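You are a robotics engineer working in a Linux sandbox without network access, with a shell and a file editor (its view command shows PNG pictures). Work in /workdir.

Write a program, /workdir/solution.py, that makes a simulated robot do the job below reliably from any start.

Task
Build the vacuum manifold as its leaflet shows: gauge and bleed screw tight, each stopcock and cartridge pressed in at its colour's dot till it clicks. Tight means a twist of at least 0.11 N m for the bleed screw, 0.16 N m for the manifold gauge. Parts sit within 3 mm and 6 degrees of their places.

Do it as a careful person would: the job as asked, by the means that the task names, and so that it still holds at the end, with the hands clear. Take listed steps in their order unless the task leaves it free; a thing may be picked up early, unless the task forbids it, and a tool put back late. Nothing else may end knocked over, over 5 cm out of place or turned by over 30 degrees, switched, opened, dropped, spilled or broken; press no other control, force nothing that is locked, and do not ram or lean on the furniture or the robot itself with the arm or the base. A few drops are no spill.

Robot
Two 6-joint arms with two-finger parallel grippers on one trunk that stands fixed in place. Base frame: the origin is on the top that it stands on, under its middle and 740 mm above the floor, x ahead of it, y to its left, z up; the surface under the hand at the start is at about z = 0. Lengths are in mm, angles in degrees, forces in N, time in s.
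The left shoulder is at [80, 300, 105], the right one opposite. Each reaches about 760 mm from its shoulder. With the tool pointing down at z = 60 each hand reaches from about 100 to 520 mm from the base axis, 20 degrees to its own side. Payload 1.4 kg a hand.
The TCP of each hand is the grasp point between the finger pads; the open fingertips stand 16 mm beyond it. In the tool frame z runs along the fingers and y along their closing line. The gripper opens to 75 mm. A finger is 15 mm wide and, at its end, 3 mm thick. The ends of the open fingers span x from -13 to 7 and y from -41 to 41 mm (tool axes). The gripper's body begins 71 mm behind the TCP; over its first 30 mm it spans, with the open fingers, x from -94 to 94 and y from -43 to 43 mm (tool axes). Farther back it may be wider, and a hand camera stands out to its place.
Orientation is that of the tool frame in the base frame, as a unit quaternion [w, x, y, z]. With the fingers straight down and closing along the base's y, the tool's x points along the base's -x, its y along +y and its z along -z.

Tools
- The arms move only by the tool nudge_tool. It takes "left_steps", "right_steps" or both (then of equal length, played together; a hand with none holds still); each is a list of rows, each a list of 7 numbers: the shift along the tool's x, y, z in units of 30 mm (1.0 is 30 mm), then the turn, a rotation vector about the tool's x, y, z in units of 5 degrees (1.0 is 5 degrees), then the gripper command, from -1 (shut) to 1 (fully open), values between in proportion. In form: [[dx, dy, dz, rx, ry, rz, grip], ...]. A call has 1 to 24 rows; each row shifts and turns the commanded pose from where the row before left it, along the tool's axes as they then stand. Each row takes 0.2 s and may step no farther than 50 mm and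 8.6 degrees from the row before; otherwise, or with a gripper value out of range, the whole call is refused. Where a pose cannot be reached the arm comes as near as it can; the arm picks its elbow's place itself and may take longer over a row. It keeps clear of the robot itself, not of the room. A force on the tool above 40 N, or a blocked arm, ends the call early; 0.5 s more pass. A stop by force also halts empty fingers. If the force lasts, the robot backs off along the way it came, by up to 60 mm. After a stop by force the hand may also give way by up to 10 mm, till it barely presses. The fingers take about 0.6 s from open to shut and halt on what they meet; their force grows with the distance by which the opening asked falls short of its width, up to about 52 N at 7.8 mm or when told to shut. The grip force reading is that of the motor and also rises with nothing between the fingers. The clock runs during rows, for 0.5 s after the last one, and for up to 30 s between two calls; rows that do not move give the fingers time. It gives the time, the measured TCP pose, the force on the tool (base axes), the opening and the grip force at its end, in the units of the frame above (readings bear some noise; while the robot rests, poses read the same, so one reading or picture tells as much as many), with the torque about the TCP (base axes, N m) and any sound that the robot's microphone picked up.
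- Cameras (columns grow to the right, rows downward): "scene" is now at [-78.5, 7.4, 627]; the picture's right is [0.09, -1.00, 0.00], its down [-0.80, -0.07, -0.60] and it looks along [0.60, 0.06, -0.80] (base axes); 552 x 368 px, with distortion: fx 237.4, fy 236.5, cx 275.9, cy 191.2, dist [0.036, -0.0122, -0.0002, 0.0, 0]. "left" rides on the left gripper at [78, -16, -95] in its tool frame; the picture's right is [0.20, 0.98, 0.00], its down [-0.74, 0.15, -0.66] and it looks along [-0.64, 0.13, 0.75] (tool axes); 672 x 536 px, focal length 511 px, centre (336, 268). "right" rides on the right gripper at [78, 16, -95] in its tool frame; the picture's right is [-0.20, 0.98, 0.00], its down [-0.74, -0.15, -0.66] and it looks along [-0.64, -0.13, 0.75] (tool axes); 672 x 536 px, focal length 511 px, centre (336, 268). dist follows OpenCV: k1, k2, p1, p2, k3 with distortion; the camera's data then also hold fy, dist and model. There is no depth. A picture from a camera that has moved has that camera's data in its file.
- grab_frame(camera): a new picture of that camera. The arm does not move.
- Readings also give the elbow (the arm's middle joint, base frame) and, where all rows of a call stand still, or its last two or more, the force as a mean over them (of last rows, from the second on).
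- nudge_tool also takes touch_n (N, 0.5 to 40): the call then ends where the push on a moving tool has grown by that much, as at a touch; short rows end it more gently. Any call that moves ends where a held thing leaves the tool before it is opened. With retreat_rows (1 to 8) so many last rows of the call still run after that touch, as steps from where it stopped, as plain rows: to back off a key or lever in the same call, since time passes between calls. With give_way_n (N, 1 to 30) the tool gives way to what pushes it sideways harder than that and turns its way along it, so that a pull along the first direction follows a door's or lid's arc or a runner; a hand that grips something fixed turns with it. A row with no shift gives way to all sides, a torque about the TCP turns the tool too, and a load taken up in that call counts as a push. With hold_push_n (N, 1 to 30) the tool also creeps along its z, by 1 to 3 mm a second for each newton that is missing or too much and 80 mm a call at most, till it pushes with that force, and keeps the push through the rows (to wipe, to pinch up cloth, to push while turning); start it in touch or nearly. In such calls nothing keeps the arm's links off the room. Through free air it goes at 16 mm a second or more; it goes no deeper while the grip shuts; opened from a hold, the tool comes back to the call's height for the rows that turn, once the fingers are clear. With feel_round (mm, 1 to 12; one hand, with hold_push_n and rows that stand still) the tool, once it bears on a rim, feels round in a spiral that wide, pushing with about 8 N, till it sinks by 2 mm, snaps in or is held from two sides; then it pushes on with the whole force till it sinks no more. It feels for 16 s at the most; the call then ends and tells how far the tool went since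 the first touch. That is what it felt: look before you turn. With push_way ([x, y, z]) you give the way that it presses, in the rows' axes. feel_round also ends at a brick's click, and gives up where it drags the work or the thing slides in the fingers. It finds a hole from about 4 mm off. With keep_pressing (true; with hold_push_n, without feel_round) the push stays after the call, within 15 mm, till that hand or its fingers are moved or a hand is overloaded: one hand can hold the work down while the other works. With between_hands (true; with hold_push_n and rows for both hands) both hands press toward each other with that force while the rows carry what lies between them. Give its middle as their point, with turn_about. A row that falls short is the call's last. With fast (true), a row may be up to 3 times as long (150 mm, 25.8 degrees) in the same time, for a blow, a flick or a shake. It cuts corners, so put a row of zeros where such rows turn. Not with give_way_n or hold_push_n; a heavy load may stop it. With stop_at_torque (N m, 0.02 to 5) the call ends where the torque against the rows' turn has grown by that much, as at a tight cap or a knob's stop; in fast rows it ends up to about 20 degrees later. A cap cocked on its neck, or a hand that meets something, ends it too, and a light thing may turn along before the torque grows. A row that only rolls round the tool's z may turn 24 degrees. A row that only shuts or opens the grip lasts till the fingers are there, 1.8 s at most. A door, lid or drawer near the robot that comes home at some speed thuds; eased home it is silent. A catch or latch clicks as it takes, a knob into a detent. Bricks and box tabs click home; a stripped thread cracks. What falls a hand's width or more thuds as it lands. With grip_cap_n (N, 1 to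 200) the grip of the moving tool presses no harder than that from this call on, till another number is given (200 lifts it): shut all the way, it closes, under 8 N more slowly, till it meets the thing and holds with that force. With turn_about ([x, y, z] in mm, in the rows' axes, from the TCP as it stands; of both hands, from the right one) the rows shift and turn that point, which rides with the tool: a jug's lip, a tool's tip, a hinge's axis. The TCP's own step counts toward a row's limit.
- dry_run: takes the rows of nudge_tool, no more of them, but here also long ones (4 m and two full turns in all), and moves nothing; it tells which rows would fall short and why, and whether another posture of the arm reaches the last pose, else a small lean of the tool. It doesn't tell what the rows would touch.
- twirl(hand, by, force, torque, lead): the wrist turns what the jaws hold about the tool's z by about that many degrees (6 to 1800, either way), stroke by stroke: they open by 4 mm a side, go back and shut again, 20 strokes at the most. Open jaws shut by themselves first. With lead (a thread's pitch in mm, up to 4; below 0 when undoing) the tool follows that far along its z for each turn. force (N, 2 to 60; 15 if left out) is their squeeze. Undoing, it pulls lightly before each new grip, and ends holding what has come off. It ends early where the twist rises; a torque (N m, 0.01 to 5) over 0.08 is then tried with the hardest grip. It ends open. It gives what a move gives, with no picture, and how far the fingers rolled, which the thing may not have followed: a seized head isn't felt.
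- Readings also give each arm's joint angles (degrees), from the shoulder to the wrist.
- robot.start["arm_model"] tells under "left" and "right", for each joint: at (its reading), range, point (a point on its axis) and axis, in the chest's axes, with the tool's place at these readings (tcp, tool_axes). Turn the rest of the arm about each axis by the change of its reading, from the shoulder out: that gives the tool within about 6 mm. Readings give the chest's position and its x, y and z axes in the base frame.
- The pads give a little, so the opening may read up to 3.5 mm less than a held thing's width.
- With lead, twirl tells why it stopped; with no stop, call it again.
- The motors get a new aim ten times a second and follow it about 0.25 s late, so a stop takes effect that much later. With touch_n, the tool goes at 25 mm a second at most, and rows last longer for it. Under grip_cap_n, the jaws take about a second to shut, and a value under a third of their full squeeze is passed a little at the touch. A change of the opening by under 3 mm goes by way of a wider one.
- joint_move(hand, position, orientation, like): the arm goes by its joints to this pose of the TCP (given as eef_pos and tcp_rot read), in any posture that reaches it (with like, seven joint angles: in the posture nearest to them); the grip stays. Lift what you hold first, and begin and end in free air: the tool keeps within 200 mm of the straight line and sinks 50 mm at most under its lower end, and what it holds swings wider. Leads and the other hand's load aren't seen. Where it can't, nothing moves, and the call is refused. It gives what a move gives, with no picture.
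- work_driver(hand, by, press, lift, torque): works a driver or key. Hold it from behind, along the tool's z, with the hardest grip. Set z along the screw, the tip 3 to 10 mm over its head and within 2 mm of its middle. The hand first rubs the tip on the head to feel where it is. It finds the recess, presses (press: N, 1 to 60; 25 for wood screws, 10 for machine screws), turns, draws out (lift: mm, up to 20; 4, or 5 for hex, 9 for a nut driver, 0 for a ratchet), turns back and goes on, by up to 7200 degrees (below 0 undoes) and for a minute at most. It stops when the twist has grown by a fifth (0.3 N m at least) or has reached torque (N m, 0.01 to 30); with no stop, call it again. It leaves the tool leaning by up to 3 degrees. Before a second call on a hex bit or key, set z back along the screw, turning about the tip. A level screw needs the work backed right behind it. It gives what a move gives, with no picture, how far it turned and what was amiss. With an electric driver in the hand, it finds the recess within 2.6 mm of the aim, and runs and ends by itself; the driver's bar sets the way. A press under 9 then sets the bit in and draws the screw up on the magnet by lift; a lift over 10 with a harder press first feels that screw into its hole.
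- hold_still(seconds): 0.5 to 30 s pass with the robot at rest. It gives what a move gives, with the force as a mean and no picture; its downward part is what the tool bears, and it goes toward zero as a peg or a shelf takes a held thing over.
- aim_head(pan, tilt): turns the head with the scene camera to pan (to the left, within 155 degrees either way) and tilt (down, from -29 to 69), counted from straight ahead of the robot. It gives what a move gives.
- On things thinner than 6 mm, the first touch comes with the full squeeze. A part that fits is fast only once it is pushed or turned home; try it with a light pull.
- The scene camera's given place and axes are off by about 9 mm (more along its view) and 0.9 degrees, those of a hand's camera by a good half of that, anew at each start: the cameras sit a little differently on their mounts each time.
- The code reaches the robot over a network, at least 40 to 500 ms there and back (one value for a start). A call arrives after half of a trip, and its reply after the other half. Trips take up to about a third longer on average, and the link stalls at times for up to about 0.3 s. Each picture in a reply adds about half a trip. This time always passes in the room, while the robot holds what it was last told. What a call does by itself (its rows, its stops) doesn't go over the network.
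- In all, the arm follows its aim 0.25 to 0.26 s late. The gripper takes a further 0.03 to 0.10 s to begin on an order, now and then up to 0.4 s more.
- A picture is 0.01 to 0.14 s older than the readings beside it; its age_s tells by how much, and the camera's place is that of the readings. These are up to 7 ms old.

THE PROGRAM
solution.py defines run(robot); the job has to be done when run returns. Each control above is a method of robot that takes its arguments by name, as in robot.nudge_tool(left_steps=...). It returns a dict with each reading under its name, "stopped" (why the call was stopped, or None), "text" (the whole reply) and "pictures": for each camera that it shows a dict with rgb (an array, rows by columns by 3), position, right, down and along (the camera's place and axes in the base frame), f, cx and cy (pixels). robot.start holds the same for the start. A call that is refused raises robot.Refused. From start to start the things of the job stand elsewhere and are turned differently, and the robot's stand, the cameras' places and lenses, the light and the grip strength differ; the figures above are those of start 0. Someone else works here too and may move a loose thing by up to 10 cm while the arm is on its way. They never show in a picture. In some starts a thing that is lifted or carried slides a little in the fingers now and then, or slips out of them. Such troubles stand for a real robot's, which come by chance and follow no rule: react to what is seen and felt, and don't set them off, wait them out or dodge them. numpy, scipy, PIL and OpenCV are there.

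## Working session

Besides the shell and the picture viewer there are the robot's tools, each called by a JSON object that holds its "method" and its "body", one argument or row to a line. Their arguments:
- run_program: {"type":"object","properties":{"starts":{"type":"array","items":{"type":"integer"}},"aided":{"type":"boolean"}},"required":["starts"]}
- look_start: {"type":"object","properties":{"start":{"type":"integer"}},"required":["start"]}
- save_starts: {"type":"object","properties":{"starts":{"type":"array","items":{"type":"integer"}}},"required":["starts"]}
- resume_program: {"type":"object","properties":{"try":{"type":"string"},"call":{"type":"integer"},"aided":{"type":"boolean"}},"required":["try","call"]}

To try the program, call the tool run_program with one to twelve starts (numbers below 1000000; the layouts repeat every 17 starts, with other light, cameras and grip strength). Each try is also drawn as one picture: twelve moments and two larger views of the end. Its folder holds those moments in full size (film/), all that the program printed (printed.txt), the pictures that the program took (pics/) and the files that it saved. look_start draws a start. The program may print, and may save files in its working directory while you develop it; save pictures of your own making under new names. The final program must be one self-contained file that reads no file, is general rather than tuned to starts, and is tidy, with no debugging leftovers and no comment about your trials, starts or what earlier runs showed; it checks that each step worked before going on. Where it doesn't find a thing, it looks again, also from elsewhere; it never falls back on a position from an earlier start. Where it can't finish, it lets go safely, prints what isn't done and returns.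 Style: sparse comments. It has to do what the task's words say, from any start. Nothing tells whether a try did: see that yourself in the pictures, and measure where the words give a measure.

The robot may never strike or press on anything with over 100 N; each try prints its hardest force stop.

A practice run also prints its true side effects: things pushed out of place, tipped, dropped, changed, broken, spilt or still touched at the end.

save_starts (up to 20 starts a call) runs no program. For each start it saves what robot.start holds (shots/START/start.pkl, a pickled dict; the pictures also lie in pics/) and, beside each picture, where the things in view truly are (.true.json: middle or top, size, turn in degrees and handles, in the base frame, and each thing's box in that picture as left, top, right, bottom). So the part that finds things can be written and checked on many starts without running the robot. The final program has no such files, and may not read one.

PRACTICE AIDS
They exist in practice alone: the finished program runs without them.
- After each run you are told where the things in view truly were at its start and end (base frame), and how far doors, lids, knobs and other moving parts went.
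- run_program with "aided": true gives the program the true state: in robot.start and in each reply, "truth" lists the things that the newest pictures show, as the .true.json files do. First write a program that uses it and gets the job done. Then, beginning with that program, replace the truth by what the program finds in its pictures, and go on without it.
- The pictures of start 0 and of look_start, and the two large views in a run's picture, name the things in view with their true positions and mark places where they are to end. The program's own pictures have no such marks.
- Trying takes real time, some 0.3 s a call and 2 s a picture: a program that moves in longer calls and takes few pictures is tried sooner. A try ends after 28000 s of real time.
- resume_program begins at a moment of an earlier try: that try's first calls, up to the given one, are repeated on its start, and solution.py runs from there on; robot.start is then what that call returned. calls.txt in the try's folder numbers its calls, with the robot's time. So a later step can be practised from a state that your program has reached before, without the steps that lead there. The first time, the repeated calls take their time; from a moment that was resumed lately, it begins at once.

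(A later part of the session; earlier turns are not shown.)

{"method": "run_program", "body": {
  "starts": [2,5,6,8,9,11,15,16],
  "aided": true
}}

```text
start 2: the program ran to its end; ended at 1190 s after 514 calls; force stops 0; side effects: none; picture: runs/017_start2/film.png
truly, at the start (base frame, mm): manifold base middle [260.0, 24.0, 9.0], turned -91.0 degrees; vial insert middle [159.0, -46.0, 9.0], turned -71.0 degrees; amber vial middle [302.0, 333.0, 32.0], turned -88.0 degrees; amber vial middle [304.0, 281.0, 32.0], turned -88.0 degrees; amber vial middle [350.0, 335.0, 32.0], turned -88.0 degrees; amber vial middle [352.0, 283.0, 32.0], turned -88.0 degrees; manifold chamber middle [460.0, 10.0, 37.0], turned -87.0 degrees; manifold lid middle [367.0, 80.0, 9.0], turned -85.0 degrees; bleed screw middle [238.0, 331.0, 26.0], turned -88.0 degrees; manifold gauge middle [240.0, 279.0, 33.0], turned -88.0 degrees; red stopcock middle [270.0, -219.0, 31.0], turned -110.0 degrees; yellow stopcock middle [187.0, -189.0, 31.0], turned -110.0 degrees; green stopcock middle [311.0, -234.0, 31.0], turned -110.0 degrees; blue stopcock middle [228.0, -204.0, 31.0], turned -110.0 degrees; red cartridge middle [216.0, -251.0, 40.0], turned -110.0 degrees; yellow cartridge middle [299.0, -281.0, 40.0], turned -110.0 degrees
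truly, at the end (base frame, mm): manifold base middle [260.0, 24.0, 9.0], turned -91.0 degrees; vial insert middle [261.0, 69.0, 20.0], turned -91.0 degrees; amber vial middle [261.0, 51.0, 39.0], turned -173.0 degrees; amber vial middle [262.0, 123.0, 39.0], turned 179.0 degrees; amber vial middle [262.0, 87.0, 39.0], turned 179.0 degrees; manifold chamber middle [260.0, 23.0, 48.0], turned -92.0 degrees; manifold lid middle [260.0, 23.0, 87.0], turned -92.0 degrees; bleed screw middle [258.0, -26.0, 99.0], turned 148.0 degrees; manifold gauge middle [257.0, -75.0, 107.0], turned 180.0 degrees; red stopcock middle [270.0, -219.0, 31.0], turned -110.0 degrees; yellow stopcock middle [187.0, -189.0, 31.0], turned -110.0 degrees; green stopcock middle [311.0, -234.0, 31.0], turned -110.0 degrees; blue stopcock middle [228.0, -204.0, 31.0], turned -110.0 degrees; red cartridge middle [216.0, -251.0, 40.0], turned -110.0 degrees; yellow cartridge middle [299.0, -281.0, 40.0], turned -110.0 degrees; green cartridge middle [175.0, -236.0, 40.0], turned -110.0 degrees
[130] the insert does not go in; trying again
[484] the gauge is not tight; trying again
[493] the gauge is not where it was; trying again
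[500] the gauge is not where it was; trying again
[507] the gauge is not where it was; trying again
[510] ENDED Trouble('the gauge could not be fitted')

start 5: the program ran to its end; ended at 1006 s after 438 calls; force stops 0; side effects: none; picture: runs/017_start5/film.png
truly, at the start (base frame, mm): manifold base middle [314.0, 25.0, 9.0], turned -91.0 degrees; vial insert middle [197.0, -3.0, 9.0], turned -81.0 degrees; amber vial middle [315.0, 282.0, 32.0], turned -121.0 degrees; amber vial middle [288.0, 237.0, 32.0], turned -121.0 degrees; amber vial middle [356.0, 257.0, 32.0], turned -121.0 degrees; amber vial middle [329.0, 212.0, 32.0], turned -121.0 degrees; manifold chamber middle [498.0, -30.0, 37.0], turned -84.0 degrees; manifold lid middle [412.0, 20.0, 9.0], turned -90.0 degrees; bleed screw middle [260.0, 314.0, 26.0], turned -121.0 degrees; manifold gauge middle [233.0, 270.0, 33.0], turned -121.0 degrees; red stopcock middle [329.0, -241.0, 31.0], turned -104.0 degrees; yellow stopcock middle [243.0, -219.0, 31.0], turned -104.0 degrees; green stopcock middle [371.0, -252.0, 31.0], turned -104.0 degrees; blue stopcock middle [286.0, -230.0, 31.0], turned -104.0 degrees; red cartridge middle [278.0, -278.0, 40.0], turned -104.0 degrees; yellow cartridge middle [364.0, -299.0, 40.0], turned -104.0 degrees
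truly, at the end (base frame, mm): manifold base middle [314.0, 25.0, 9.0], turned -91.0 degrees; vial insert middle [315.0, 70.0, 20.0], turned -91.0 degrees; amber vial middle [314.0, 52.0, 39.0], turned 179.0 degrees; amber vial middle [314.0, 17.0, 39.0], turned -141.0 degrees; amber vial middle [317.0, 123.0, 39.0], turned 149.0 degrees; amber vial middle [316.0, 88.0, 39.0], turned -52.0 degrees; manifold chamber middle [314.0, 25.0, 48.0], turned -91.0 degrees; manifold lid middle [314.0, 25.0, 87.0], turned -92.0 degrees; bleed screw middle [313.0, -24.0, 99.0], turned 159.0 degrees; manifold gauge middle [311.0, -73.0, 107.0], turned -110.0 degrees; red stopcock middle [329.0, -241.0, 31.0], turned -104.0 degrees; yellow stopcock middle [243.0, -219.0, 31.0], turned -104.0 degrees; green stopcock middle [371.0, -252.0, 31.0], turned -104.0 degrees; blue stopcock middle [286.0, -230.0, 31.0], turned -104.0 degrees; red cartridge middle [278.0, -278.0, 40.0], turned -104.0 degrees; yellow cartridge middle [364.0, -299.0, 40.0], turned -104.0 degrees
[408] the gauge is not tight; trying again
[417] the gauge is not where it was; trying again
[424] the gauge is not where it was; trying again
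[431] the gauge is not where it was; trying again
[434] ENDED Trouble('the gauge could not be fitted')

start 6: the program ran to its end; ended at 1118 s after 464 calls; force stops 0; side effects: none; picture: runs/017_start6/film.png
truly, at the start (base frame, mm): manifold base middle [313.0, 14.0, 9.0], turned -91.0 degrees; vial insert middle [196.0, 54.0, 9.0], turned -77.0 degrees; amber vial middle [434.0, 281.0, 32.0], turned -100.0 degrees; amber vial middle [425.0, 230.0, 32.0], turned -100.0 degrees; amber vial middle [481.0, 273.0, 32.0], turned -100.0 degrees; amber vial middle [472.0, 221.0, 32.0], turned -100.0 degrees; manifold chamber middle [502.0, 56.0, 37.0], turned -95.0 degrees; manifold lid middle [405.0, -36.0, 9.0], turned -91.0 degrees; bleed screw middle [371.0, 292.0, 26.0], turned -100.0 degrees; manifold gauge middle [362.0, 241.0, 33.0], turned -100.0 degrees; red stopcock middle [365.0, -218.0, 31.0], turned -92.0 degrees; yellow stopcock middle [277.0, -216.0, 31.0], turned -92.0 degrees; green stopcock middle [408.0, -219.0, 31.0], turned -92.0 degrees; blue stopcock middle [321.0, -217.0, 31.0], turned -92.0 degrees; red cartridge middle [324.0, -265.0, 40.0], turned -92.0 degrees; yellow cartridge middle [412.0, -267.0, 40.0], turned -92.0 degrees
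truly, at the end (base frame, mm): manifold base middle [313.0, 14.0, 9.0], turned -91.0 degrees; vial insert middle [315.0, 60.0, 20.0], turned -91.0 degrees; amber vial middle [316.0, 115.0, 39.0], turned 169.0 degrees; manifold chamber middle [313.0, 14.0, 48.0], turned -91.0 degrees; manifold lid middle [313.0, 14.0, 87.0], turned -91.0 degrees; bleed screw middle [312.0, -35.0, 99.0], turned 149.0 degrees; manifold gauge middle [312.0, -84.0, 107.0], turned -140.0 degrees; red stopcock middle [365.0, -218.0, 31.0], turned -92.0 degrees; yellow stopcock middle [277.0, -216.0, 31.0], turned -92.0 degrees; green stopcock middle [408.0, -219.0, 31.0], turned -92.0 degrees; blue stopcock middle [321.0, -217.0, 31.0], turned -92.0 degrees; red cartridge middle [324.0, -265.0, 40.0], turned -92.0 degrees; yellow cartridge middle [412.0, -267.0, 40.0], turned -92.0 degrees; green cartridge middle [280.0, -264.0, 40.0], turned -92.0 degrees; blue cartridge middle [368.0, -266.0, 40.0], turned -92.0 degrees; cartridge stand middle [346.0, -241.0, 14.0], turned -92.0 degrees
[435] the gauge is not tight; trying again
[444] the gauge is not where it was; trying again
[451] the gauge is not where it was; trying again
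[458] the gauge is not where it was; trying again
[461] ENDED Trouble('the gauge could not be fitted')

start 8: the program ran to its end; ended at 348 s after 179 calls; force stops 0; side effects: none; picture: runs/017_start8/film.png
truly, at the start (base frame, mm): manifold base middle [300.0, -24.0, 9.0], turned -91.0 degrees; vial insert middle [182.0, -5.0, 9.0], turned -62.0 degrees; amber vial middle [258.0, 247.0, 32.0], turned -79.0 degrees; amber vial middle [268.0, 196.0, 32.0], turned -79.0 degrees; amber vial middle [305.0, 256.0, 32.0], turned -79.0 degrees; amber vial middle [315.0, 205.0, 32.0], turned -79.0 degrees; manifold chamber middle [517.0, -30.0, 37.0], turned -92.0 degrees; manifold lid middle [411.0, -3.0, 9.0], turned -87.0 degrees; bleed screw middle [195.0, 234.0, 26.0], turned -79.0 degrees; manifold gauge middle [205.0, 183.0, 33.0], turned -79.0 degrees; red stopcock middle [339.0, -227.0, 31.0], turned -107.0 degrees; yellow stopcock middle [255.0, -200.0, 31.0], turned -107.0 degrees; green stopcock middle [381.0, -240.0, 31.0], turned -107.0 degrees; blue stopcock middle [297.0, -213.0, 31.0], turned -107.0 degrees; red cartridge middle [287.0, -261.0, 40.0], turned -107.0 degrees; yellow cartridge middle [371.0, -287.0, 40.0], turned -107.0 degrees
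truly, at the end (base frame, mm): manifold base middle [300.0, -24.0, 9.0], turned -91.0 degrees; vial insert middle [301.0, 21.0, 20.0], turned -91.0 degrees; amber vial middle [300.0, 3.0, 39.0], turned 179.0 degrees; amber vial middle [300.0, -32.0, 39.0], turned -111.0 degrees; amber vial middle [302.0, 75.0, 39.0], turned -21.0 degrees; amber vial middle [302.0, 39.0, 39.0], turned -151.0 degrees; manifold chamber middle [517.0, -30.0, 37.0], turned -92.0 degrees; manifold lid middle [411.0, -3.0, 9.0], turned -87.0 degrees; bleed screw middle [195.0, 234.0, 26.0], turned -79.0 degrees; manifold gauge middle [205.0, 183.0, 34.0], turned -79.0 degrees; red stopcock middle [339.0, -227.0, 31.0], turned -107.0 degrees; yellow stopcock middle [255.0, -200.0, 31.0], turned -107.0 degrees; green stopcock middle [381.0, -240.0, 31.0], turned -107.0 degrees; blue stopcock middle [297.0, -213.0, 31.0], turned -107.0 degrees; red cartridge middle [287.0, -261.0, 40.0], turned -107.0 degrees; yellow cartridge middle [371.0, -287.0, 40.0], turned -107.0 degrees
[173] the right arm cannot reach [516. -41.  98.]; trying again
[174] the right arm cannot reach [516. -41.  98.]; trying again
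[175] the right arm cannot reach [516. -41.  98.]; trying again
[176] the right arm cannot reach [516. -41.  98.]; trying again
[176] ENDED Trouble('the chamber could not be fitted')

start 9: the program ran to its end; ended at 1537 s after 647 calls; force stops 0; side effects: none; picture: runs/017_start9/film.png
truly, at the start (base frame, mm): manifold base middle [317.0, -37.0, 9.0], turned -88.0 degrees; vial insert middle [205.0, -82.0, 9.0], turned -60.0 degrees; amber vial middle [303.0, 233.0, 32.0], turned -105.0 degrees; amber vial middle [289.0, 183.0, 32.0], turned -105.0 degrees; amber vial middle [349.0, 220.0, 32.0], turned -105.0 degrees; amber vial middle [336.0, 170.0, 32.0], turned -105.0 degrees; manifold chamber middle [512.0, -43.0, 37.0], turned -81.0 degrees; manifold lid middle [412.0, -30.0, 9.0], turned -90.0 degrees; bleed screw middle [241.0, 250.0, 26.0], turned -105.0 degrees; manifold gauge middle [227.0, 200.0, 33.0], turned -105.0 degrees; red stopcock middle [492.0, -220.0, 31.0], turned -92.0 degrees; yellow stopcock middle [404.0, -218.0, 31.0], turned -92.0 degrees; green stopcock middle [536.0, -221.0, 31.0], turned -92.0 degrees; blue stopcock middle [448.0, -219.0, 31.0], turned -92.0 degrees; red cartridge middle [451.0, -267.0, 40.0], turned -92.0 degrees; yellow cartridge middle [539.0, -269.0, 40.0], turned -92.0 degrees
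truly, at the end (base frame, mm): manifold base middle [317.0, -37.0, 9.0], turned -88.0 degrees; vial insert middle [316.0, 9.0, 20.0], turned -89.0 degrees; amber vial middle [316.0, -10.0, 39.0], turned -155.0 degrees; amber vial middle [316.0, -45.0, 39.0], turned -128.0 degrees; amber vial middle [315.0, 62.0, 39.0], turned -179.0 degrees; amber vial middle [316.0, 26.0, 39.0], turned -159.0 degrees; manifold chamber middle [317.0, -37.0, 48.0], turned -89.0 degrees; manifold lid middle [316.0, -36.0, 87.0], turned -89.0 degrees; bleed screw middle [317.0, -85.0, 99.0], turned -69.0 degrees; manifold gauge middle [319.0, -134.0, 107.0], turned -179.0 degrees; red stopcock middle [309.0, 63.0, 98.0], turned -89.0 degrees; yellow stopcock middle [310.0, 27.0, 98.0], turned -88.0 degrees; green stopcock middle [311.0, -9.0, 98.0], turned -88.0 degrees; blue stopcock middle [312.0, -45.0, 98.0], turned -89.0 degrees; red cartridge middle [314.0, 63.0, 148.0], turned -38.0 degrees; yellow cartridge middle [315.0, 27.0, 148.0], turned -8.0 degrees
[647] all done

start 11: the program ran to its end; ended at 1014 s after 433 calls; force stops 0; side effects: none; picture: runs/017_start11/film.png
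truly, at the start (base frame, mm): manifold base middle [268.0, 9.0, 9.0], turned -88.0 degrees; vial insert middle [122.0, 12.0, 9.0], turned -107.0 degrees; amber vial middle [370.0, 277.0, 32.0], turned -120.0 degrees; amber vial middle [344.0, 232.0, 32.0], turned -120.0 degrees; amber vial middle [411.0, 253.0, 32.0], turned -120.0 degrees; amber vial middle [385.0, 208.0, 32.0], turned -120.0 degrees; manifold chamber middle [444.0, -83.0, 37.0], turned -93.0 degrees; manifold lid middle [362.0, 20.0, 9.0], turned -90.0 degrees; bleed screw middle [314.0, 309.0, 26.0], turned -120.0 degrees; manifold gauge middle [288.0, 264.0, 33.0], turned -120.0 degrees; red stopcock middle [318.0, -185.0, 31.0], turned -88.0 degrees; yellow stopcock middle [230.0, -188.0, 31.0], turned -88.0 degrees; green stopcock middle [362.0, -183.0, 31.0], turned -88.0 degrees; blue stopcock middle [274.0, -186.0, 31.0], turned -88.0 degrees; red cartridge middle [281.0, -234.0, 40.0], turned -88.0 degrees; yellow cartridge middle [368.0, -230.0, 40.0], turned -88.0 degrees
truly, at the end (base frame, mm): manifold base middle [268.0, 9.0, 9.0], turned -88.0 degrees; vial insert middle [267.0, 54.0, 20.0], turned -88.0 degrees; amber vial middle [268.0, 35.0, 39.0], turned -178.0 degrees; amber vial middle [268.0, -1.0, 39.0], turned -158.0 degrees; amber vial middle [267.0, 71.0, 39.0], turned -48.0 degrees; manifold chamber middle [268.0, 10.0, 48.0], turned -89.0 degrees; manifold lid middle [268.0, 10.0, 87.0], turned -89.0 degrees; bleed screw middle [269.0, -39.0, 99.0], turned 141.0 degrees; manifold gauge middle [270.0, -88.0, 107.0], turned -175.0 degrees; red stopcock middle [318.0, -185.0, 31.0], turned -88.0 degrees; yellow stopcock middle [230.0, -188.0, 31.0], turned -88.0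 degrees; green stopcock middle [362.0, -183.0, 31.0], turned -88.0 degrees; blue stopcock middle [274.0, -186.0, 31.0], turned -88.0 degrees; red cartridge middle [281.0, -234.0, 40.0], turned -88.0 degrees; yellow cartridge middle [368.0, -230.0, 40.0], turned -88.0 degrees; green cartridge middle [237.0, -236.0, 40.0], turned -88.0 degrees
[404] the gauge is not tight; trying again
[413] the gauge is not where it was; trying again
[420] the gauge is not where it was; trying again
[427] the gauge is not where it was; trying again
[430] ENDED Trouble('the gauge could not be fitted')

start 15: the program ran to its end; ended at 435 s after 220 calls; force stops 0; side effects: none; picture: runs/017_start15/film.png
truly, at the start (base frame, mm): manifold base middle [259.0, 24.0, 9.0], turned -90.0 degrees; vial insert middle [137.0, 26.0, 9.0], turned -107.0 degrees; amber vial middle [292.0, 283.0, 32.0], turned -98.0 degrees; amber vial middle [284.0, 231.0, 32.0], turned -98.0 degrees; amber vial middle [339.0, 276.0, 32.0], turned -98.0 degrees; amber vial middle [332.0, 225.0, 32.0], turned -98.0 degrees; manifold chamber middle [457.0, 30.0, 37.0], turned -96.0 degrees; manifold lid middle [354.0, 21.0, 9.0], turned -89.0 degrees; bleed screw middle [228.0, 292.0, 26.0], turned -98.0 degrees; manifold gauge middle [221.0, 240.0, 33.0], turned -98.0 degrees; red stopcock middle [284.0, -192.0, 31.0], turned -110.0 degrees; yellow stopcock middle [201.0, -162.0, 31.0], turned -110.0 degrees; green stopcock middle [325.0, -207.0, 31.0], turned -110.0 degrees; blue stopcock middle [242.0, -177.0, 31.0], turned -110.0 degrees; red cartridge middle [230.0, -224.0, 40.0], turned -110.0 degrees; yellow cartridge middle [313.0, -253.0, 40.0], turned -110.0 degrees
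truly, at the end (base frame, mm): manifold base middle [259.0, 24.0, 9.0], turned -90.0 degrees; vial insert middle [260.0, 68.0, 20.0], turned -90.0 degrees; amber vial middle [260.0, 50.0, 39.0], turned -180.0 degrees; amber vial middle [259.0, 15.0, 39.0], turned -150.0 degrees; amber vial middle [259.0, 123.0, 39.0], turned 180.0 degrees; amber vial middle [260.0, 86.0, 39.0], turned -160.0 degrees; manifold chamber middle [259.0, 23.0, 48.0], turned -90.0 degrees; manifold lid middle [359.0, 21.0, 9.0], turned -88.0 degrees; bleed screw middle [228.0, 292.0, 26.0], turned -98.0 degrees; manifold gauge middle [221.0, 240.0, 34.0], turned -98.0 degrees; red stopcock middle [284.0, -192.0, 31.0], turned -110.0 degrees; yellow stopcock middle [201.0, -162.0, 31.0], turned -110.0 degrees; green stopcock middle [325.0, -207.0, 31.0], turned -110.0 degrees; blue stopcock middle [242.0, -177.0, 31.0], turned -110.0 degrees; red cartridge middle [230.0, -224.0, 40.0], turned -110.0 degrees; yellow cartridge middle [313.0, -253.0, 40.0], turned -110.0 degrees
[172] the right arm cannot reach [458.  29.  90.]; trying again
[217] ENDED Dropped('the lid slipped out of the left hand')

start 16: the program ran to its end; ended at 1582 s after 693 calls; force stops 0; side effects: none; picture: runs/017_start16/film.png
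truly, at the start (base frame, mm): manifold base middle [312.0, 27.0, 9.0], turned -88.0 degrees; vial insert middle [213.0, -32.0, 9.0], turned -90.0 degrees; amber vial middle [309.0, 302.0, 32.0], turned -121.0 degrees; amber vial middle [282.0, 257.0, 32.0], turned -121.0 degrees; amber vial middle [350.0, 278.0, 32.0], turned -121.0 degrees; amber vial middle [324.0, 233.0, 32.0], turned -121.0 degrees; manifold chamber middle [495.0, 78.0, 37.0], turned -91.0 degrees; manifold lid middle [413.0, 24.0, 9.0], turned -87.0 degrees; bleed screw middle [254.0, 334.0, 26.0], turned -121.0 degrees; manifold gauge middle [227.0, 290.0, 33.0], turned -121.0 degrees; red stopcock middle [282.0, -232.0, 31.0], turned -62.0 degrees; yellow stopcock middle [204.0, -274.0, 31.0], turned -62.0 degrees; green stopcock middle [320.0, -212.0, 31.0], turned -62.0 degrees; blue stopcock middle [243.0, -253.0, 31.0], turned -62.0 degrees; red cartridge middle [270.0, -293.0, 40.0], turned -62.0 degrees; yellow cartridge middle [347.0, -252.0, 40.0], turned -62.0 degrees
truly, at the end (base frame, mm): manifold base middle [312.0, 27.0, 9.0], turned -88.0 degrees; vial insert middle [311.0, 73.0, 20.0], turned -88.0 degrees; amber vial middle [311.0, 54.0, 39.0], turned -178.0 degrees; amber vial middle [313.0, 18.0, 39.0], turned -137.0 degrees; amber vial middle [308.0, 126.0, 39.0], turned 172.0 degrees; amber vial middle [310.0, 90.0, 39.0], turned -48.0 degrees; manifold chamber middle [312.0, 27.0, 48.0], turned -88.0 degrees; manifold lid middle [312.0, 27.0, 87.0], turned -88.0 degrees; bleed screw middle [314.0, -22.0, 99.0], turned 152.0 degrees; manifold gauge middle [316.0, -71.0, 107.0], turned 142.0 degrees; red stopcock middle [304.0, 125.0, 98.0], turned -87.0 degrees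; yellow stopcock middle [305.0, 89.0, 98.0], turned -84.0 degrees; green stopcock middle [307.0, 54.0, 98.0], turned -88.0 degrees; blue stopcock middle [308.0, 17.0, 98.0], turned -87.0 degrees; red cartridge middle [309.0, 126.0, 148.0], turned -47.0 degrees; yellow cartridge middle [310.0, 90.0, 148.0], turned 5.0 degrees
[119] the insert does not go home; trying again
[691] all done
```

```bash
cd /workdir; ls; wc -l src/*.py; ls runs | tail -20; ls dev
```

```text
dev
old
pics
runs
shots
solution.py
src
start0
v
   98 src/a_geo.py
   63 src/b_arm.py
  151 src/c_shapes.py
  157 src/d_parts.py
  278 src/e_vision.py
  204 src/f_world.py
  292 src/g_hand.py
  493 src/j_job.py
 1736 total
011_start2
011_start3
011_start4
011_start5
011_start6
012_start3
013_start3
014_start3
015_start0
015_start1
015_start3
015_start4
017_start11
017_start15
017_start16
017_start2
017_start5
017_start6
017_start8
017_start9
G.json
an1.py
ba.py
base0.py
build.py
cams.pkl
cmp.py
d.py
data.py
dry.py
e1.py
e2.py
e3.py
e4.py
e5.py
e6.py
e7.py
e8.py
e9.py
ed.py
f1.py
gshapes.py
harness.py
kin0.py
l1.py
l2.py
l3.py
l4.py
l5.py
l6.py
l7.py
l8.py
l9.py
lib.py
mont.py
mounts.pkl
p1.py
s1.py
s2.py
s3.py
s4.py
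s5.py
s6.py
s7.py
sh.py
smoke.py
t1.py
t2.py
t3.py
t4.py
t5.py
t6.py
t7.py
t8.py
u1.py
u2.py
u3.py
u4.py
u5.py
u6.py
u7.py
u8.py
u9.py
w1.py
w2.py
x0.py
x1.py
x2.py
xa.py
xb.py
z.py
```

```bash
cd /workdir; cat src/j_job.py
```

```text
# ---------------------------------------------------------------- the job

Hold = namedtuple('Hold', 'width height spare squeeze weight lift round pitches')
HOLDS = {'insert': Hold(32, 17.5, 18, 8, .5, 25, False, (0, 8, 16)),
         'vial': Hold(16.7, 41, 14, 4.5, 0, 28, True, (0, 8, 16, 24)),
         'chamber': Hold(58, 65, 17, 58, 3, 18, False, (20, 25, 30, 35, 40)),
         'lid': Hold(58, 18, 17, 58, 2.5, 25, False, (0, 8, 16, 24, 32)),
         'screw': Hold(22, 21.5, 16, 22, 0, 22, True, (0, 10, 20, 30, 36)),
         'gauge': Hold(42, 33, 16, 42, .5, 22, True, (0, 10, 20, 30, 36)),
         'stopcock': Hold(13, 39, 14, 13, 0, 32, True, (0, 10, 20, 28, 35, 42)),
         'cartridge': Hold(15.2, 50, 16, 15.2, 0, 34, True, (10, 20, 28, 35, 42))}
# Length and width of the long parts where they fit, and whether they go into (1) or over (-1) their seats.
FITS = {'insert': (136, 32, 1), 'chamber': (242, 50, -1), 'lid': (241, 49, 1)}
# The way of their leading corner (x, y, z from the rim's corner) and how much they pitch and roll meanwhile.
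HOOK = ((-3, -3, 4, 1, 1), (-3, -3, -4, 1, 1), (3.5, -3, -4.5, 1, 1), (2.5, -3, -4, 0, 1), (0, 3.5, -4.5, 0, 1),
        (0, 3, -5.5, 0, 0), (0, 0, -7, 0, 0))
STROKE = 78
MAJOR = ('insert', 'base', 'lid', 'right tray', 'left tray', 'chamber')

# A part goes depth mm into its parent; a threaded one then ends at the height tight.
Step = namedtuple('Step', 'part parent seat depth snaps tight', defaults=(False, None))
LEAFLET = [Step('insert', 'base', flat(POCKET, 0, 11), 7),
           *(Step(f'vial {i + 1}', 'insert', flat(-x, 0, 0), 18) for i, x in enumerate(WELLS)),
           Step('chamber', 'base', flat(0, 0, 11), 7),
           Step('lid', 'chamber', flat(0, 0, 67), 7),
           Step('screw', 'lid', flat(SCREW_PORT, 0, 13.3), 3.7, tight=7.5),
           Step('gauge', 'lid', flat(GAUGE_PORT, 0, 12.3), 4.7, tight=8),
           *(Step(f'{colour} stopcock', 'lid', flat(x, 0, -4), 21, True) for colour, x in PORTS.items()),
           *(Step(f'{colour} cartridge', f'{colour} stopcock', flat(0, 0, 38.2), 8.4, True) for colour in PORTS)]


def sort_of(body):
    return body.kind.split()[-1]


def any_turn(body):
    return HOLDS[sort_of(body)].round and sort_of(body) != 'stopcock'


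def ends_of(body):
    """The points of a part that have to meet their places."""
    return np.zeros((1, 3)) if HOLDS[sort_of(body)].round else np.outer([1, -1], X) * body.shape.skin[:, 0].max()


def grasps(sort, pitch):
    """Poses of the tool in the frame of the part, each with what speaks against it."""
    hold = HOLDS[sort]
    if sort == 'stopcock':
        ways = [(side + off, hold.height + 1.3 * abs(off) ** .5 * (abs(off) > 8), 0, 5 * (abs(off) > 8) + abs(off) / 5)
                for side in (90, 270) for off in (0, 8, -8, 20, -20, 35, -35, 50, -50)]
    elif hold.round:
        ways = [(heading, hold.height, 0, 0) for heading in range(0, 360, 15)]
    else:
        ways = [(heading, hold.height, along, along / 4) for heading in (0, 180) for along in (0, 25, 45)]
    for heading, height, along, cost in ways:
        R = hand_axes(heading, pitch)
        yield Pose([-along * np.cos(heading * DEG), 0, height] - R @ PAD, R), cost + pitch / 3


class Job:
    def __init__(self, robot):
        self.robot, self.world = robot, World()
        self.left, self.right = (Arm(robot, self.world, side) for side in ('left', 'right'))
        self.head = Head(robot, self.world)
        self.named = {}

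    def other(self, arm):
        return self.right if arm is self.left else self.left

    # ------------------------------------------------------------ looking

    def stock(self, kind):
        body = self.named[kind] = self.world.add(kind, None, flat(0, 0, 0, -90), np.zeros(6))
        for i, (part, at) in enumerate(STOCK.get(kind, ())):
            play = .6 if part == 'vial' else .3
            thing = self.world.add(part, body, Pose(at), [play, play, .1, .5, .5, 2 if 'stopcock' in part else .01])
            thing.name = f'vial {i + 1}' if part == 'vial' else part
            self.named[thing.name] = thing
        return body

    def survey(self):
        """Finds the large things with the scene camera, then learns the errors of both arms on them."""
        pic = self.head.picture()
        for kind in MAJOR:
            body = self.stock(kind)
            y = {'left tray': 230, 'right tray': -230}.get(kind, 0)
            for pan in (0, 12, -12, None):
                if self.world.seek(pic, body, (335, y), (245, 210)):
                    break
                if pan is None:
                    raise Trouble(f'the {kind} is nowhere to be seen')
                self.robot.aim_head(pan=pan + y / 12, tilt=48)
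                pic = self.head.picture()
        self.world.put_wall(wall_in(pic) + 15)
        for arm in self.world.arms:
            self.world.see(arm.picture(), [arm])
        for arm in (self.right, self.left):
            tray = arm.side + ' tray'
            for kind, turn in ((tray, 0), ('lid', 20), ('base', -25), ('insert', 30), (tray, -50)):
                self.look(arm, self.named[kind], turn * arm.sign)
            self.park(arm)
        pic.pose = pic.camera.pose
        self.world.put_wall(wall_in(pic) + 3)

    def missing(self, pic, shown):
        """The things on the table that are not in their places, though this share of them is in view."""
        for body in self.world.things:
            if body.parent is None and body.kind in MAJOR:
                fit = self.world.fit(pic.thin_lines() if body.kind == 'chamber' else pic, body.family())
                whole = Edges(pic, [(b.shape, b.pose) for b in body.family()], []).n
                if fit.edges.n > shown * whole and fit.share < body.shape.need:
                    yield body, fit.share

    def check_table(self):
        """Finds again whatever has been moved on the table."""
        if not any(self.missing(self.head.picture(), .7)):
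            return
        for arm in self.world.arms:
            self.park(arm)
        pic = self.head.picture()
        for body, share in list(self.missing(pic, .3)):
            was = body.pose
            if self.world.seek(pic, body, was.p, (130, 130), share + .15):
                print(f'the {body.name} has been moved by {norm(body.pose.p - was.p):.0f} mm')

    def glance(self, arm, *focus):
        """Takes a picture and corrects all that it shows; gives the things that were seen."""
        pic, world = arm.picture(), self.world
        groups, seen = [], []
        for body in world.things:
            covered = body.kind == 'insert' and self.named['chamber'].parent is self.named['base']
            if body.kind in MAJOR and not isinstance(body.parent, Arm) and not covered:
                group = [body]
                for member in group:
                    group += [b for b in world.things if b.parent is member and b.kind not in MAJOR and b not in focus]
                count = Edges(pic, [(b.shape, b.pose) for b in group], world.scene(group)).n
                if count > (12 if body in focus else 50):
                    groups.append((count, group))
        groups = [group for _, group in sorted(groups, key=lambda g: -g[0])]
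        groups += [[body] for body in focus if all(body is not group[0] for group in groups)]
        for slides in ((0,), (3, 10)):
            for group in groups:
                roots = {body.root for body in focus} - {body.root for body in seen}
                if (slides == (0,) or group[0].root in roots) and world.see(pic, group, slides):
                    seen.append(group[0])
        return seen

    @staticmethod
    def viewpoint(arm, point, turn, pitch, distance):
        """The tool's pose for a view of the point just past the fingertips; turn counts from the arm's plane."""
        R = hand_axes(arm.bearing(point) + turn, pitch)
        return Pose(point - R @ (arm.camera.local.p + unit([-.5, .1 * arm.sign, .86]) * distance), R)

    def view(self, arm, point, tools, without=()):
        """Goes to the first of the poses that has room and a free view of the point; false if none has."""
        eyes = np.array([tool @ arm.camera.local.p for tool in tools])
        for tool in itertools.compress(tools, self.world.in_sight(point, eyes, [arm, *without])):
            q = arm.solve(tool)
            if q is not None and arm.gaps([q])[0] > 33:
                with contextlib.suppress(Blocked):
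                    arm.travel(q, 30)
                    return True
        return False

    def look(self, arm, body, turn=0., point=None):
        """Looks at a thing from nearby; true if it was seen."""
        point = body.pose @ (Z * body.shape.skin[:, 2].max()) if point is None else point
        tools = [self.viewpoint(arm, point, turn + swing, pitch, distance) for pitch, distance, swing
                 in itertools.product((5, 15, 25, -8, 38), (215, 240, 265), (0, -25, 25))]
        return self.view(arm, point, tools, body.family()) and body in self.glance(arm, body)

    def watch(self, arm, part):
        """Brings the free hand to where it sees the other hand's part from another side."""
        point = min(part.pose @ (ends_of(part) * .6 + Z * 10), key=lambda end: norm(end - arm.pose.p))
        sight = unit(point - self.other(arm).camera.pose.p)
        tools = {}
        for turn, pitch, distance in itertools.product((0, -20, 20, -40, 40), (0, 15, 30, 45, 60), (230, 280, 330, 390)):
            tool = self.viewpoint(arm, point, turn, pitch, distance)
            tools[tool] = distance / 3 + abs(turn) / 2 + 60 * abs(unit(point - tool @ arm.camera.local.p) @ sight)
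        return self.view(arm, point, sorted(tools, key=tools.get), [part])

    def park(self, arm):
        place = Pose([310, 295 * arm.sign, 215], hand_axes(0, 24))
        if norm(arm.pose.p - place.p) > 30:
            arm.travel(place)

    # ------------------------------------------------------------ taking and placing

    def stance(self, arm, part, tool, lift, slack=5):
        """What speaks against working with the tool at this pose and above it."""
        q = arm.solve(tool, margin=1.7)
        high = None if q is None else arm.solve(raised(tool, lift), q, 1.7)
        if high is None:
            return np.inf
        tight = 2.5 * max(0, slack - min(arm.slack(q), arm.slack(high)))
        hold = HOLDS[sort_of(part)]
        skin = gripper_shape(arm.side, round(min(hold.width + hold.spare, OPEN))).skin
        own = arm.own_gaps([q, high], skin).min()
        skin = np.vstack([raised(tool, h) @ skin[skin[:, 2] < (20 if h else 0)] for h in (0, 12, 30)])
        gap = min(own / 2, self.world.clearance(skin, [*self.world.arms, part]).min())
        return (np.inf if gap < 1 else 60 / min(gap, 14)) + tight + abs(q[5]) / 20 + abs(q[4] - 90) / 10

    def plan(self, part, seat, depth):
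        """The arm and its grasp for which the part and its seat are both within reach and clear."""
        sort, best = sort_of(part), (np.inf,)
        hold = HOLDS[sort]
        free = any_turn(part)
        for arm, pitch in itertools.product(sorted(self.world.arms, key=lambda a: -a.sign * part.pose.p[1]), hold.pitches):
            across = 30 * (part.pose.p[1] * arm.sign < -120)
            if across + pitch / 3 + 8 > best[0]:
                continue
            tools, costs = zip(*grasps(sort, pitch))
            picks = np.add(costs, across) + [self.stance(arm, part, part.pose @ tool, hold.lift + 12) for tool in tools]
            puts = np.array([self.stance(arm, part, seat @ tool, depth + 21, 9) if (picks.min() if free else cost) < best[0] else np.inf
                             for tool, cost in zip(tools, picks)])
            i, j = (picks.argmin(), puts.argmin()) if free else ((picks + puts).argmin(),) * 2
            if picks[i] + puts[j] < best[0]:
                best = picks[i] + puts[j], arm, tools[i]
        if best[0] == np.inf:
            raise Trouble(f'no grasp for the {part.name}')
        note('plan', best[1].side, 'cost %.0f' % best[0], best[2].p, best[2].R[:, 2])
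        return best[1:]

    def pick(self, arm, part, grasp):
        hold = HOLDS[sort_of(part)]
        self.park(self.other(arm))
        arm.opening = min(hold.width + hold.spare, OPEN)
        arm.travel(raised(part.pose @ grasp, hold.lift + 10))
        if part not in self.glance(arm, part):
            raise Trouble(f'the {part.name} is not where it was')
        arm.line(raised(part.pose @ grasp, 18))
        if not {part, part.parent} & {*self.glance(arm, part)}:
            raise Trouble(f'the {part.name} is not where it was')
        arm.settle(raised(part.pose @ grasp, 18), 3, 1)
        arm.line(part.pose @ grasp, 6)
        arm.settle(part.pose @ grasp, 1.3)
        note('before grip', (arm.pose.inv() @ part.pose).inv().minus(grasp))
        arm.grip(hold.width - hold.squeeze)
        if not max(arm.opening + 1, hold.width - 4) < arm.width < hold.width + 5:
            arm.grip(hold.width + hold.spare)
            raise Trouble(f'the fingers missed the {part.name}')
        part.pass_to(arm)
        part.loosen([.4, 1.5, .3, 2, 1, .01 if hold.round else 2], hold.height)
        part.spin(5 * (sort_of(part) == 'stopcock'))
        part.pinch(hold.height, hold.round)
        arm.held, arm.weight = part, hold.weight
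        arm.line(raised(arm.pose, hold.lift), 8)
        self.check_hold(arm)
        note('in hand', part.local.inv().minus(grasp), arm.width)

    def check_hold(self, arm, *focus):
        """Measures the held part anew, as it may have slid between the pads; gives the things seen."""
        arm.held.slide(.25)
        seen = self.glance(arm, arm.held, *focus)
        if arm.held not in seen:
            raise Trouble(f'the {arm.held.name} cannot be made out in the hand')
        return seen

    def facing(self, arm, parent, step):
        """The seat, turned to suit the arm where the part's turn is free."""
        if not any_turn(arm.held):
            return step.seat
        return min((step.seat @ flat(0, 0, 0, turn) for turn in range(0, 360, 10)),
                   key=lambda seat: self.stance(arm, arm.held, self.above(arm, parent, seat, 0), step.depth + 21))

    def carry(self, arm, parent, seat, depth, second_look):
        """Brings the held part over its seat; gives the other arm too if its camera looks on."""
        part, other = arm.held, self.other(arm)
        arm.travel(self.above(arm, parent, seat, depth + 20))
        seen = self.check_hold(arm, parent)
        watched = second_look and self.watch(other, part)
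        if watched:
            seen += self.glance(other, part, parent)
        if not any(body.root is parent.root for body in seen):
            raise Trouble(f'the {parent.name} is not where it was')
        return [other] if watched else []

    @staticmethod
    def above(arm, parent, seat, height):
        """The tool's pose with the held part this far above its seat."""
        return raised(parent.pose @ seat, height) @ arm.held.local.inv()

    @staticmethod
    def height(part, parent, seat):
        return ((parent.pose.inv() @ part.pose) @ ends_of(part))[:, 2].max() - seat.p[2]

    def push(self, arm, parent, seat, force):
        goal = self.above(arm, parent, seat, max(self.height(arm.held, parent, seat) - .5, 0))
        arm.press(goal, [-Z * force * share for share in (.4, .7, .9, 1, 1)], arm.held.pose.p)
        self.tell('pressed %g' % force, arm, parent, seat)

    def tell(self, what, arm, parent, seat):
        note(what, (parent.pose.inv() @ arm.held.pose).minus(seat), arm.reply[arm.side + '_ft_force'], arm.heard)

    def hook_in(self, arm, parent, seat, depth, helpers, attempt):
        """Sets a long part in by one corner, draws it against an end and a side of its seat, and levels it."""
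        part, ways = arm.held, []
        length, width, inward = FITS[part.kind]
        for signs in itertools.product((1, -1), (1, -1), (0,)):
            corner, locals_ = np.multiply(signs, [length, width, 0]) / 2, []
            for x, y, z, pitch, roll in HOOK:
                R = rot([-100 * roll / corner[1], 100 * pitch / corner[0], 0])
                locals_.append(Pose(corner - R @ corner + np.multiply(signs, [x, y, 0]) * inward + Z * (depth + z), R))
            if all(arm.solve(self.above(arm, parent, seat @ local, 0), arm.q) is not None for local in locals_):
                ways.append(locals_)
        if not ways:
            raise Trouble(f'no room to set the {part.name} in')
        first, *rest = ways[attempt % len(ways)]
        arm.line(self.above(arm, parent, seat @ first, 0), 6)
        self.inspect(arm, parent, helpers)
        arm.settle(self.above(arm, parent, seat @ first, 0), 1.8, 2)
        self.tell('hover', arm, parent, seat @ first)
        arm.trace([self.above(arm, parent, seat @ local, 0) for local in rest], 2.5)

    def peg_in(self, arm, parent, seat, depth, helpers, attempt):
        """Lowers a round part into its hole. It rocks upright on the way, as joints in motion follow best."""
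        part, angle = arm.held, 2.4 * attempt
        target = flat(*np.array([np.cos(angle), np.sin(angle)]) * .75 * np.sqrt(max(attempt - 1, 0))) @ seat
        axis = parent.pose.R.T @ unit((part.pose.p - arm.chain.points[0]) * [1, 1, 0])

        def over(height):
            return self.above(arm, parent, target.moved(np.r_[0, 0, 0, axis * .2 * height]), depth + height)
        for run_up in range(4):
            arm.line(over(12), 6)
            arm.line(over(3), 2.5)
            if run_up == 0:
                self.inspect(arm, parent, helpers)
            self.tell('hover', arm, parent, target)
            if norm(((parent.pose.inv() @ part.pose).p - target.p)[:2]) < .7 + .15 * run_up:
                break
        arm.line(over(-4), 1.5)

    def inspect(self, arm, parent, helpers):
        self.check_hold(arm, parent)
        for helper in helpers:
            self.glance(helper, arm.held, parent)

    def enter(self, arm, parent, seat, depth, helpers, attempt):
        """One try at getting the held part past the rim of its seat; true if it went in."""
        (self.hook_in if arm.held.kind in FITS else self.peg_in)(arm, parent, seat, depth, helpers, attempt)
        self.tell('down', arm, parent, seat)
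        inside = depth - min(2.4, .5 * depth)
        if self.height(arm.held, parent, seat) > inside:
            self.push(arm, parent, seat, 3.5)
        if self.height(arm.held, parent, seat) < inside:
            return True
        arm.line(raised(arm.pose, 12), 4)
        return False

    def lower(self, arm, parent, seat, step, helpers):
        part = arm.held
        if not any(self.enter(arm, parent, seat, step.depth, helpers, attempt) for attempt in range(7)):
            raise Trouble(f'the {part.name} does not go in')
        if self.height(part, parent, seat) > 3 and 'snap' not in arm.heard:
            arm.line(self.above(arm, parent, seat, 0), 4)
        for force in (13, 19, 26) if step.snaps else (4, 8):
            if 'snap' not in arm.heard:
                self.push(arm, parent, seat, force)
            if 'snap' in arm.heard if step.snaps else self.height(part, parent, seat) < max(2.2, .3 * step.depth):
                return
        raise Trouble(f'the {part.name} does not go home')

    def release(self, arm, parent, seat):
        part = arm.held
        hold = HOLDS[sort_of(part)]
        arm.command([(arm.aim + arm.q) / 2, arm.q])
        arm.held, arm.weight, arm.way = None, 0., np.zeros(6)
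        arm.grip(hold.width + hold.spare)
        part.put(parent, seat, [.45, .45, .4, .4, .4, 5 if sort_of(part) == 'stopcock' else .3])
        arm.rise(30)

    def verify(self, arm, part, seat):
        seen = part in self.glance(arm, part)
        if not seen:
            part.loosen([1, 1, 3, 2, 2, 1])
            seen = self.look(arm, part)
        note('left at', part.local.minus(seat), seen)
        if not seen or abs(self.height(part, part.parent, seat)) > 2.6:
            raise Trouble(f'the {part.name} does not sit in its place')

    def install(self, step, attempt):
        part, parent = self.named[step.part], self.named[step.parent]
        arm = part.parent
        if arm in self.world.arms:
            part.slide(1.5)
        else:
            arm, grasp = self.plan(part, parent.pose @ step.seat, step.depth)
            self.pick(arm, part, grasp)
        seat = self.facing(arm, parent, step)
        helpers = self.carry(arm, parent, seat, step.depth, attempt > 0 or part.kind in MAJOR)
        self.lower(arm, parent, seat, step, helpers)
        self.release(arm, parent, seat)
        self.verify(arm, part, seat)

    # ------------------------------------------------------------ turning

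    def wrench(self, arm, step, pitch, roll):
        """The tool round the knob, leaning by pitch and turned clockwise by roll from the arm's plane."""
        part = self.named[step.part]
        middle = part.parent.pose @ [*part.local.p[:2], step.tight + HOLDS[step.part].height + .5]
        R = hand_axes(arm.bearing(middle) - roll, pitch)
        return Pose(middle - R @ PAD, R)

    def tighten(self, step):
        part, hold = self.named[step.part], HOLDS[step.part]
        costs = {(arm, pitch): pitch / 3 + norm(part.pose.p - arm.chain.points[0]) / 20
                 + max(self.stance(arm, part, self.wrench(arm, step, pitch, roll), 3) for roll in (-STROKE, -40, 0, 40, STROKE))
                 for arm in self.world.arms for pitch in (0, 8, 16, 24, 32)}
        arm, pitch = min(costs, key=costs.get)
        if costs[arm, pitch] == np.inf:
            raise Trouble(f'no way to turn the {part.name}')

        def sweep(start, end, pace=7.4, **options):
            rolls = np.linspace(start, end, int(abs(end - start) / pace) + 2)[1:]
            return arm.follow(arm.angles([self.wrench(arm, step, pitch, roll) for roll in rolls]), **options)

        def take(opening):
            arm.grip(opening)
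            if arm.width < hold.width - 3.5:
                raise Trouble(f'the fingers missed the {part.name}')

        def let_go():
            arm.opening = hold.width + 14
            arm.command([arm.q] * 3)
            return wrap(arm.bearing(part.pose.p) - arm.pose.yaw + 180)

        self.park(self.other(arm))
        arm.opening = hold.width + 16
        hover = raised(self.wrench(arm, step, pitch + 12, 0), 32)
        arm.travel(hover)
        if part not in self.glance(arm, part):
            raise Trouble(f'the {part.name} is not where it was')
        arm.line(self.wrench(arm, step, pitch, 0), 6)
        self.glance(arm, part)
        note('wrench', arm.side, pitch, costs[arm, pitch])
        roll = 0
        for _ in range(20):
            sweep(roll, -STROKE)
            note('back', arm.pose.minus(self.wrench(arm, step, pitch, -STROKE)))
            take(hold.width - 4)
            free = sweep(-STROKE, STROKE, stop_at_torque=.12)
            note('stroke', arm.width, arm.reply[arm.side + '_ft_force'], arm.reply[arm.side + '_wrist_torque'], arm.pose.minus(self.wrench(arm, step, pitch, STROKE)))
            roll = let_go()
            if not free:
                break
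        sweep(roll, -45)
        take(0)
        sweep(-45, -3, 2, stop_at_torque=.25)
        note('twist', arm.q[5], arm.aim[5], arm.reply[arm.side + '_wrist_torque'], arm.heard)
        for _ in range(14):
            yielded = arm.twist(-Z * .58)
            note('hold', yielded, arm.reply[arm.side + '_wrist_torque'], arm.heard)
            if yielded < .45 and arm.reply[arm.side + '_wrist_torque'][2] > .32:
                break
        else:
            raise Trouble(f'the {part.name} is not tight')
        let_go()
        seat = Pose([*step.seat.p[:2], step.tight])
        part.put(part.parent, seat, [.4, .4, 1.2, .3, .3, .01])
        arm.line(hover)
        self.verify(arm, part, seat)

    # ------------------------------------------------------------ the whole

    def recover(self):
        for arm in self.world.arms:
            if not arm.held and arm.width > arm.opening + 1:
                arm.command([arm.q])
                arm.grip(arm.width + 14)
            if arm.gaps([arm.q])[0] < 25:
                arm.rise(35)
            if not arm.held:
                self.park(arm)

    def do(self, step):
        placed = False
        for attempt in range(4):
            try:
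                self.check_table()
                if not placed:
                    self.install(step, attempt)
                    placed = True
                if step.tight:
                    self.tighten(step)
                return
            except Dropped:
                raise
            except Trouble as trouble:
                print(f'{trouble}; trying again')
                self.recover()
        raise Trouble(f'the {step.part} could not be fitted')
```

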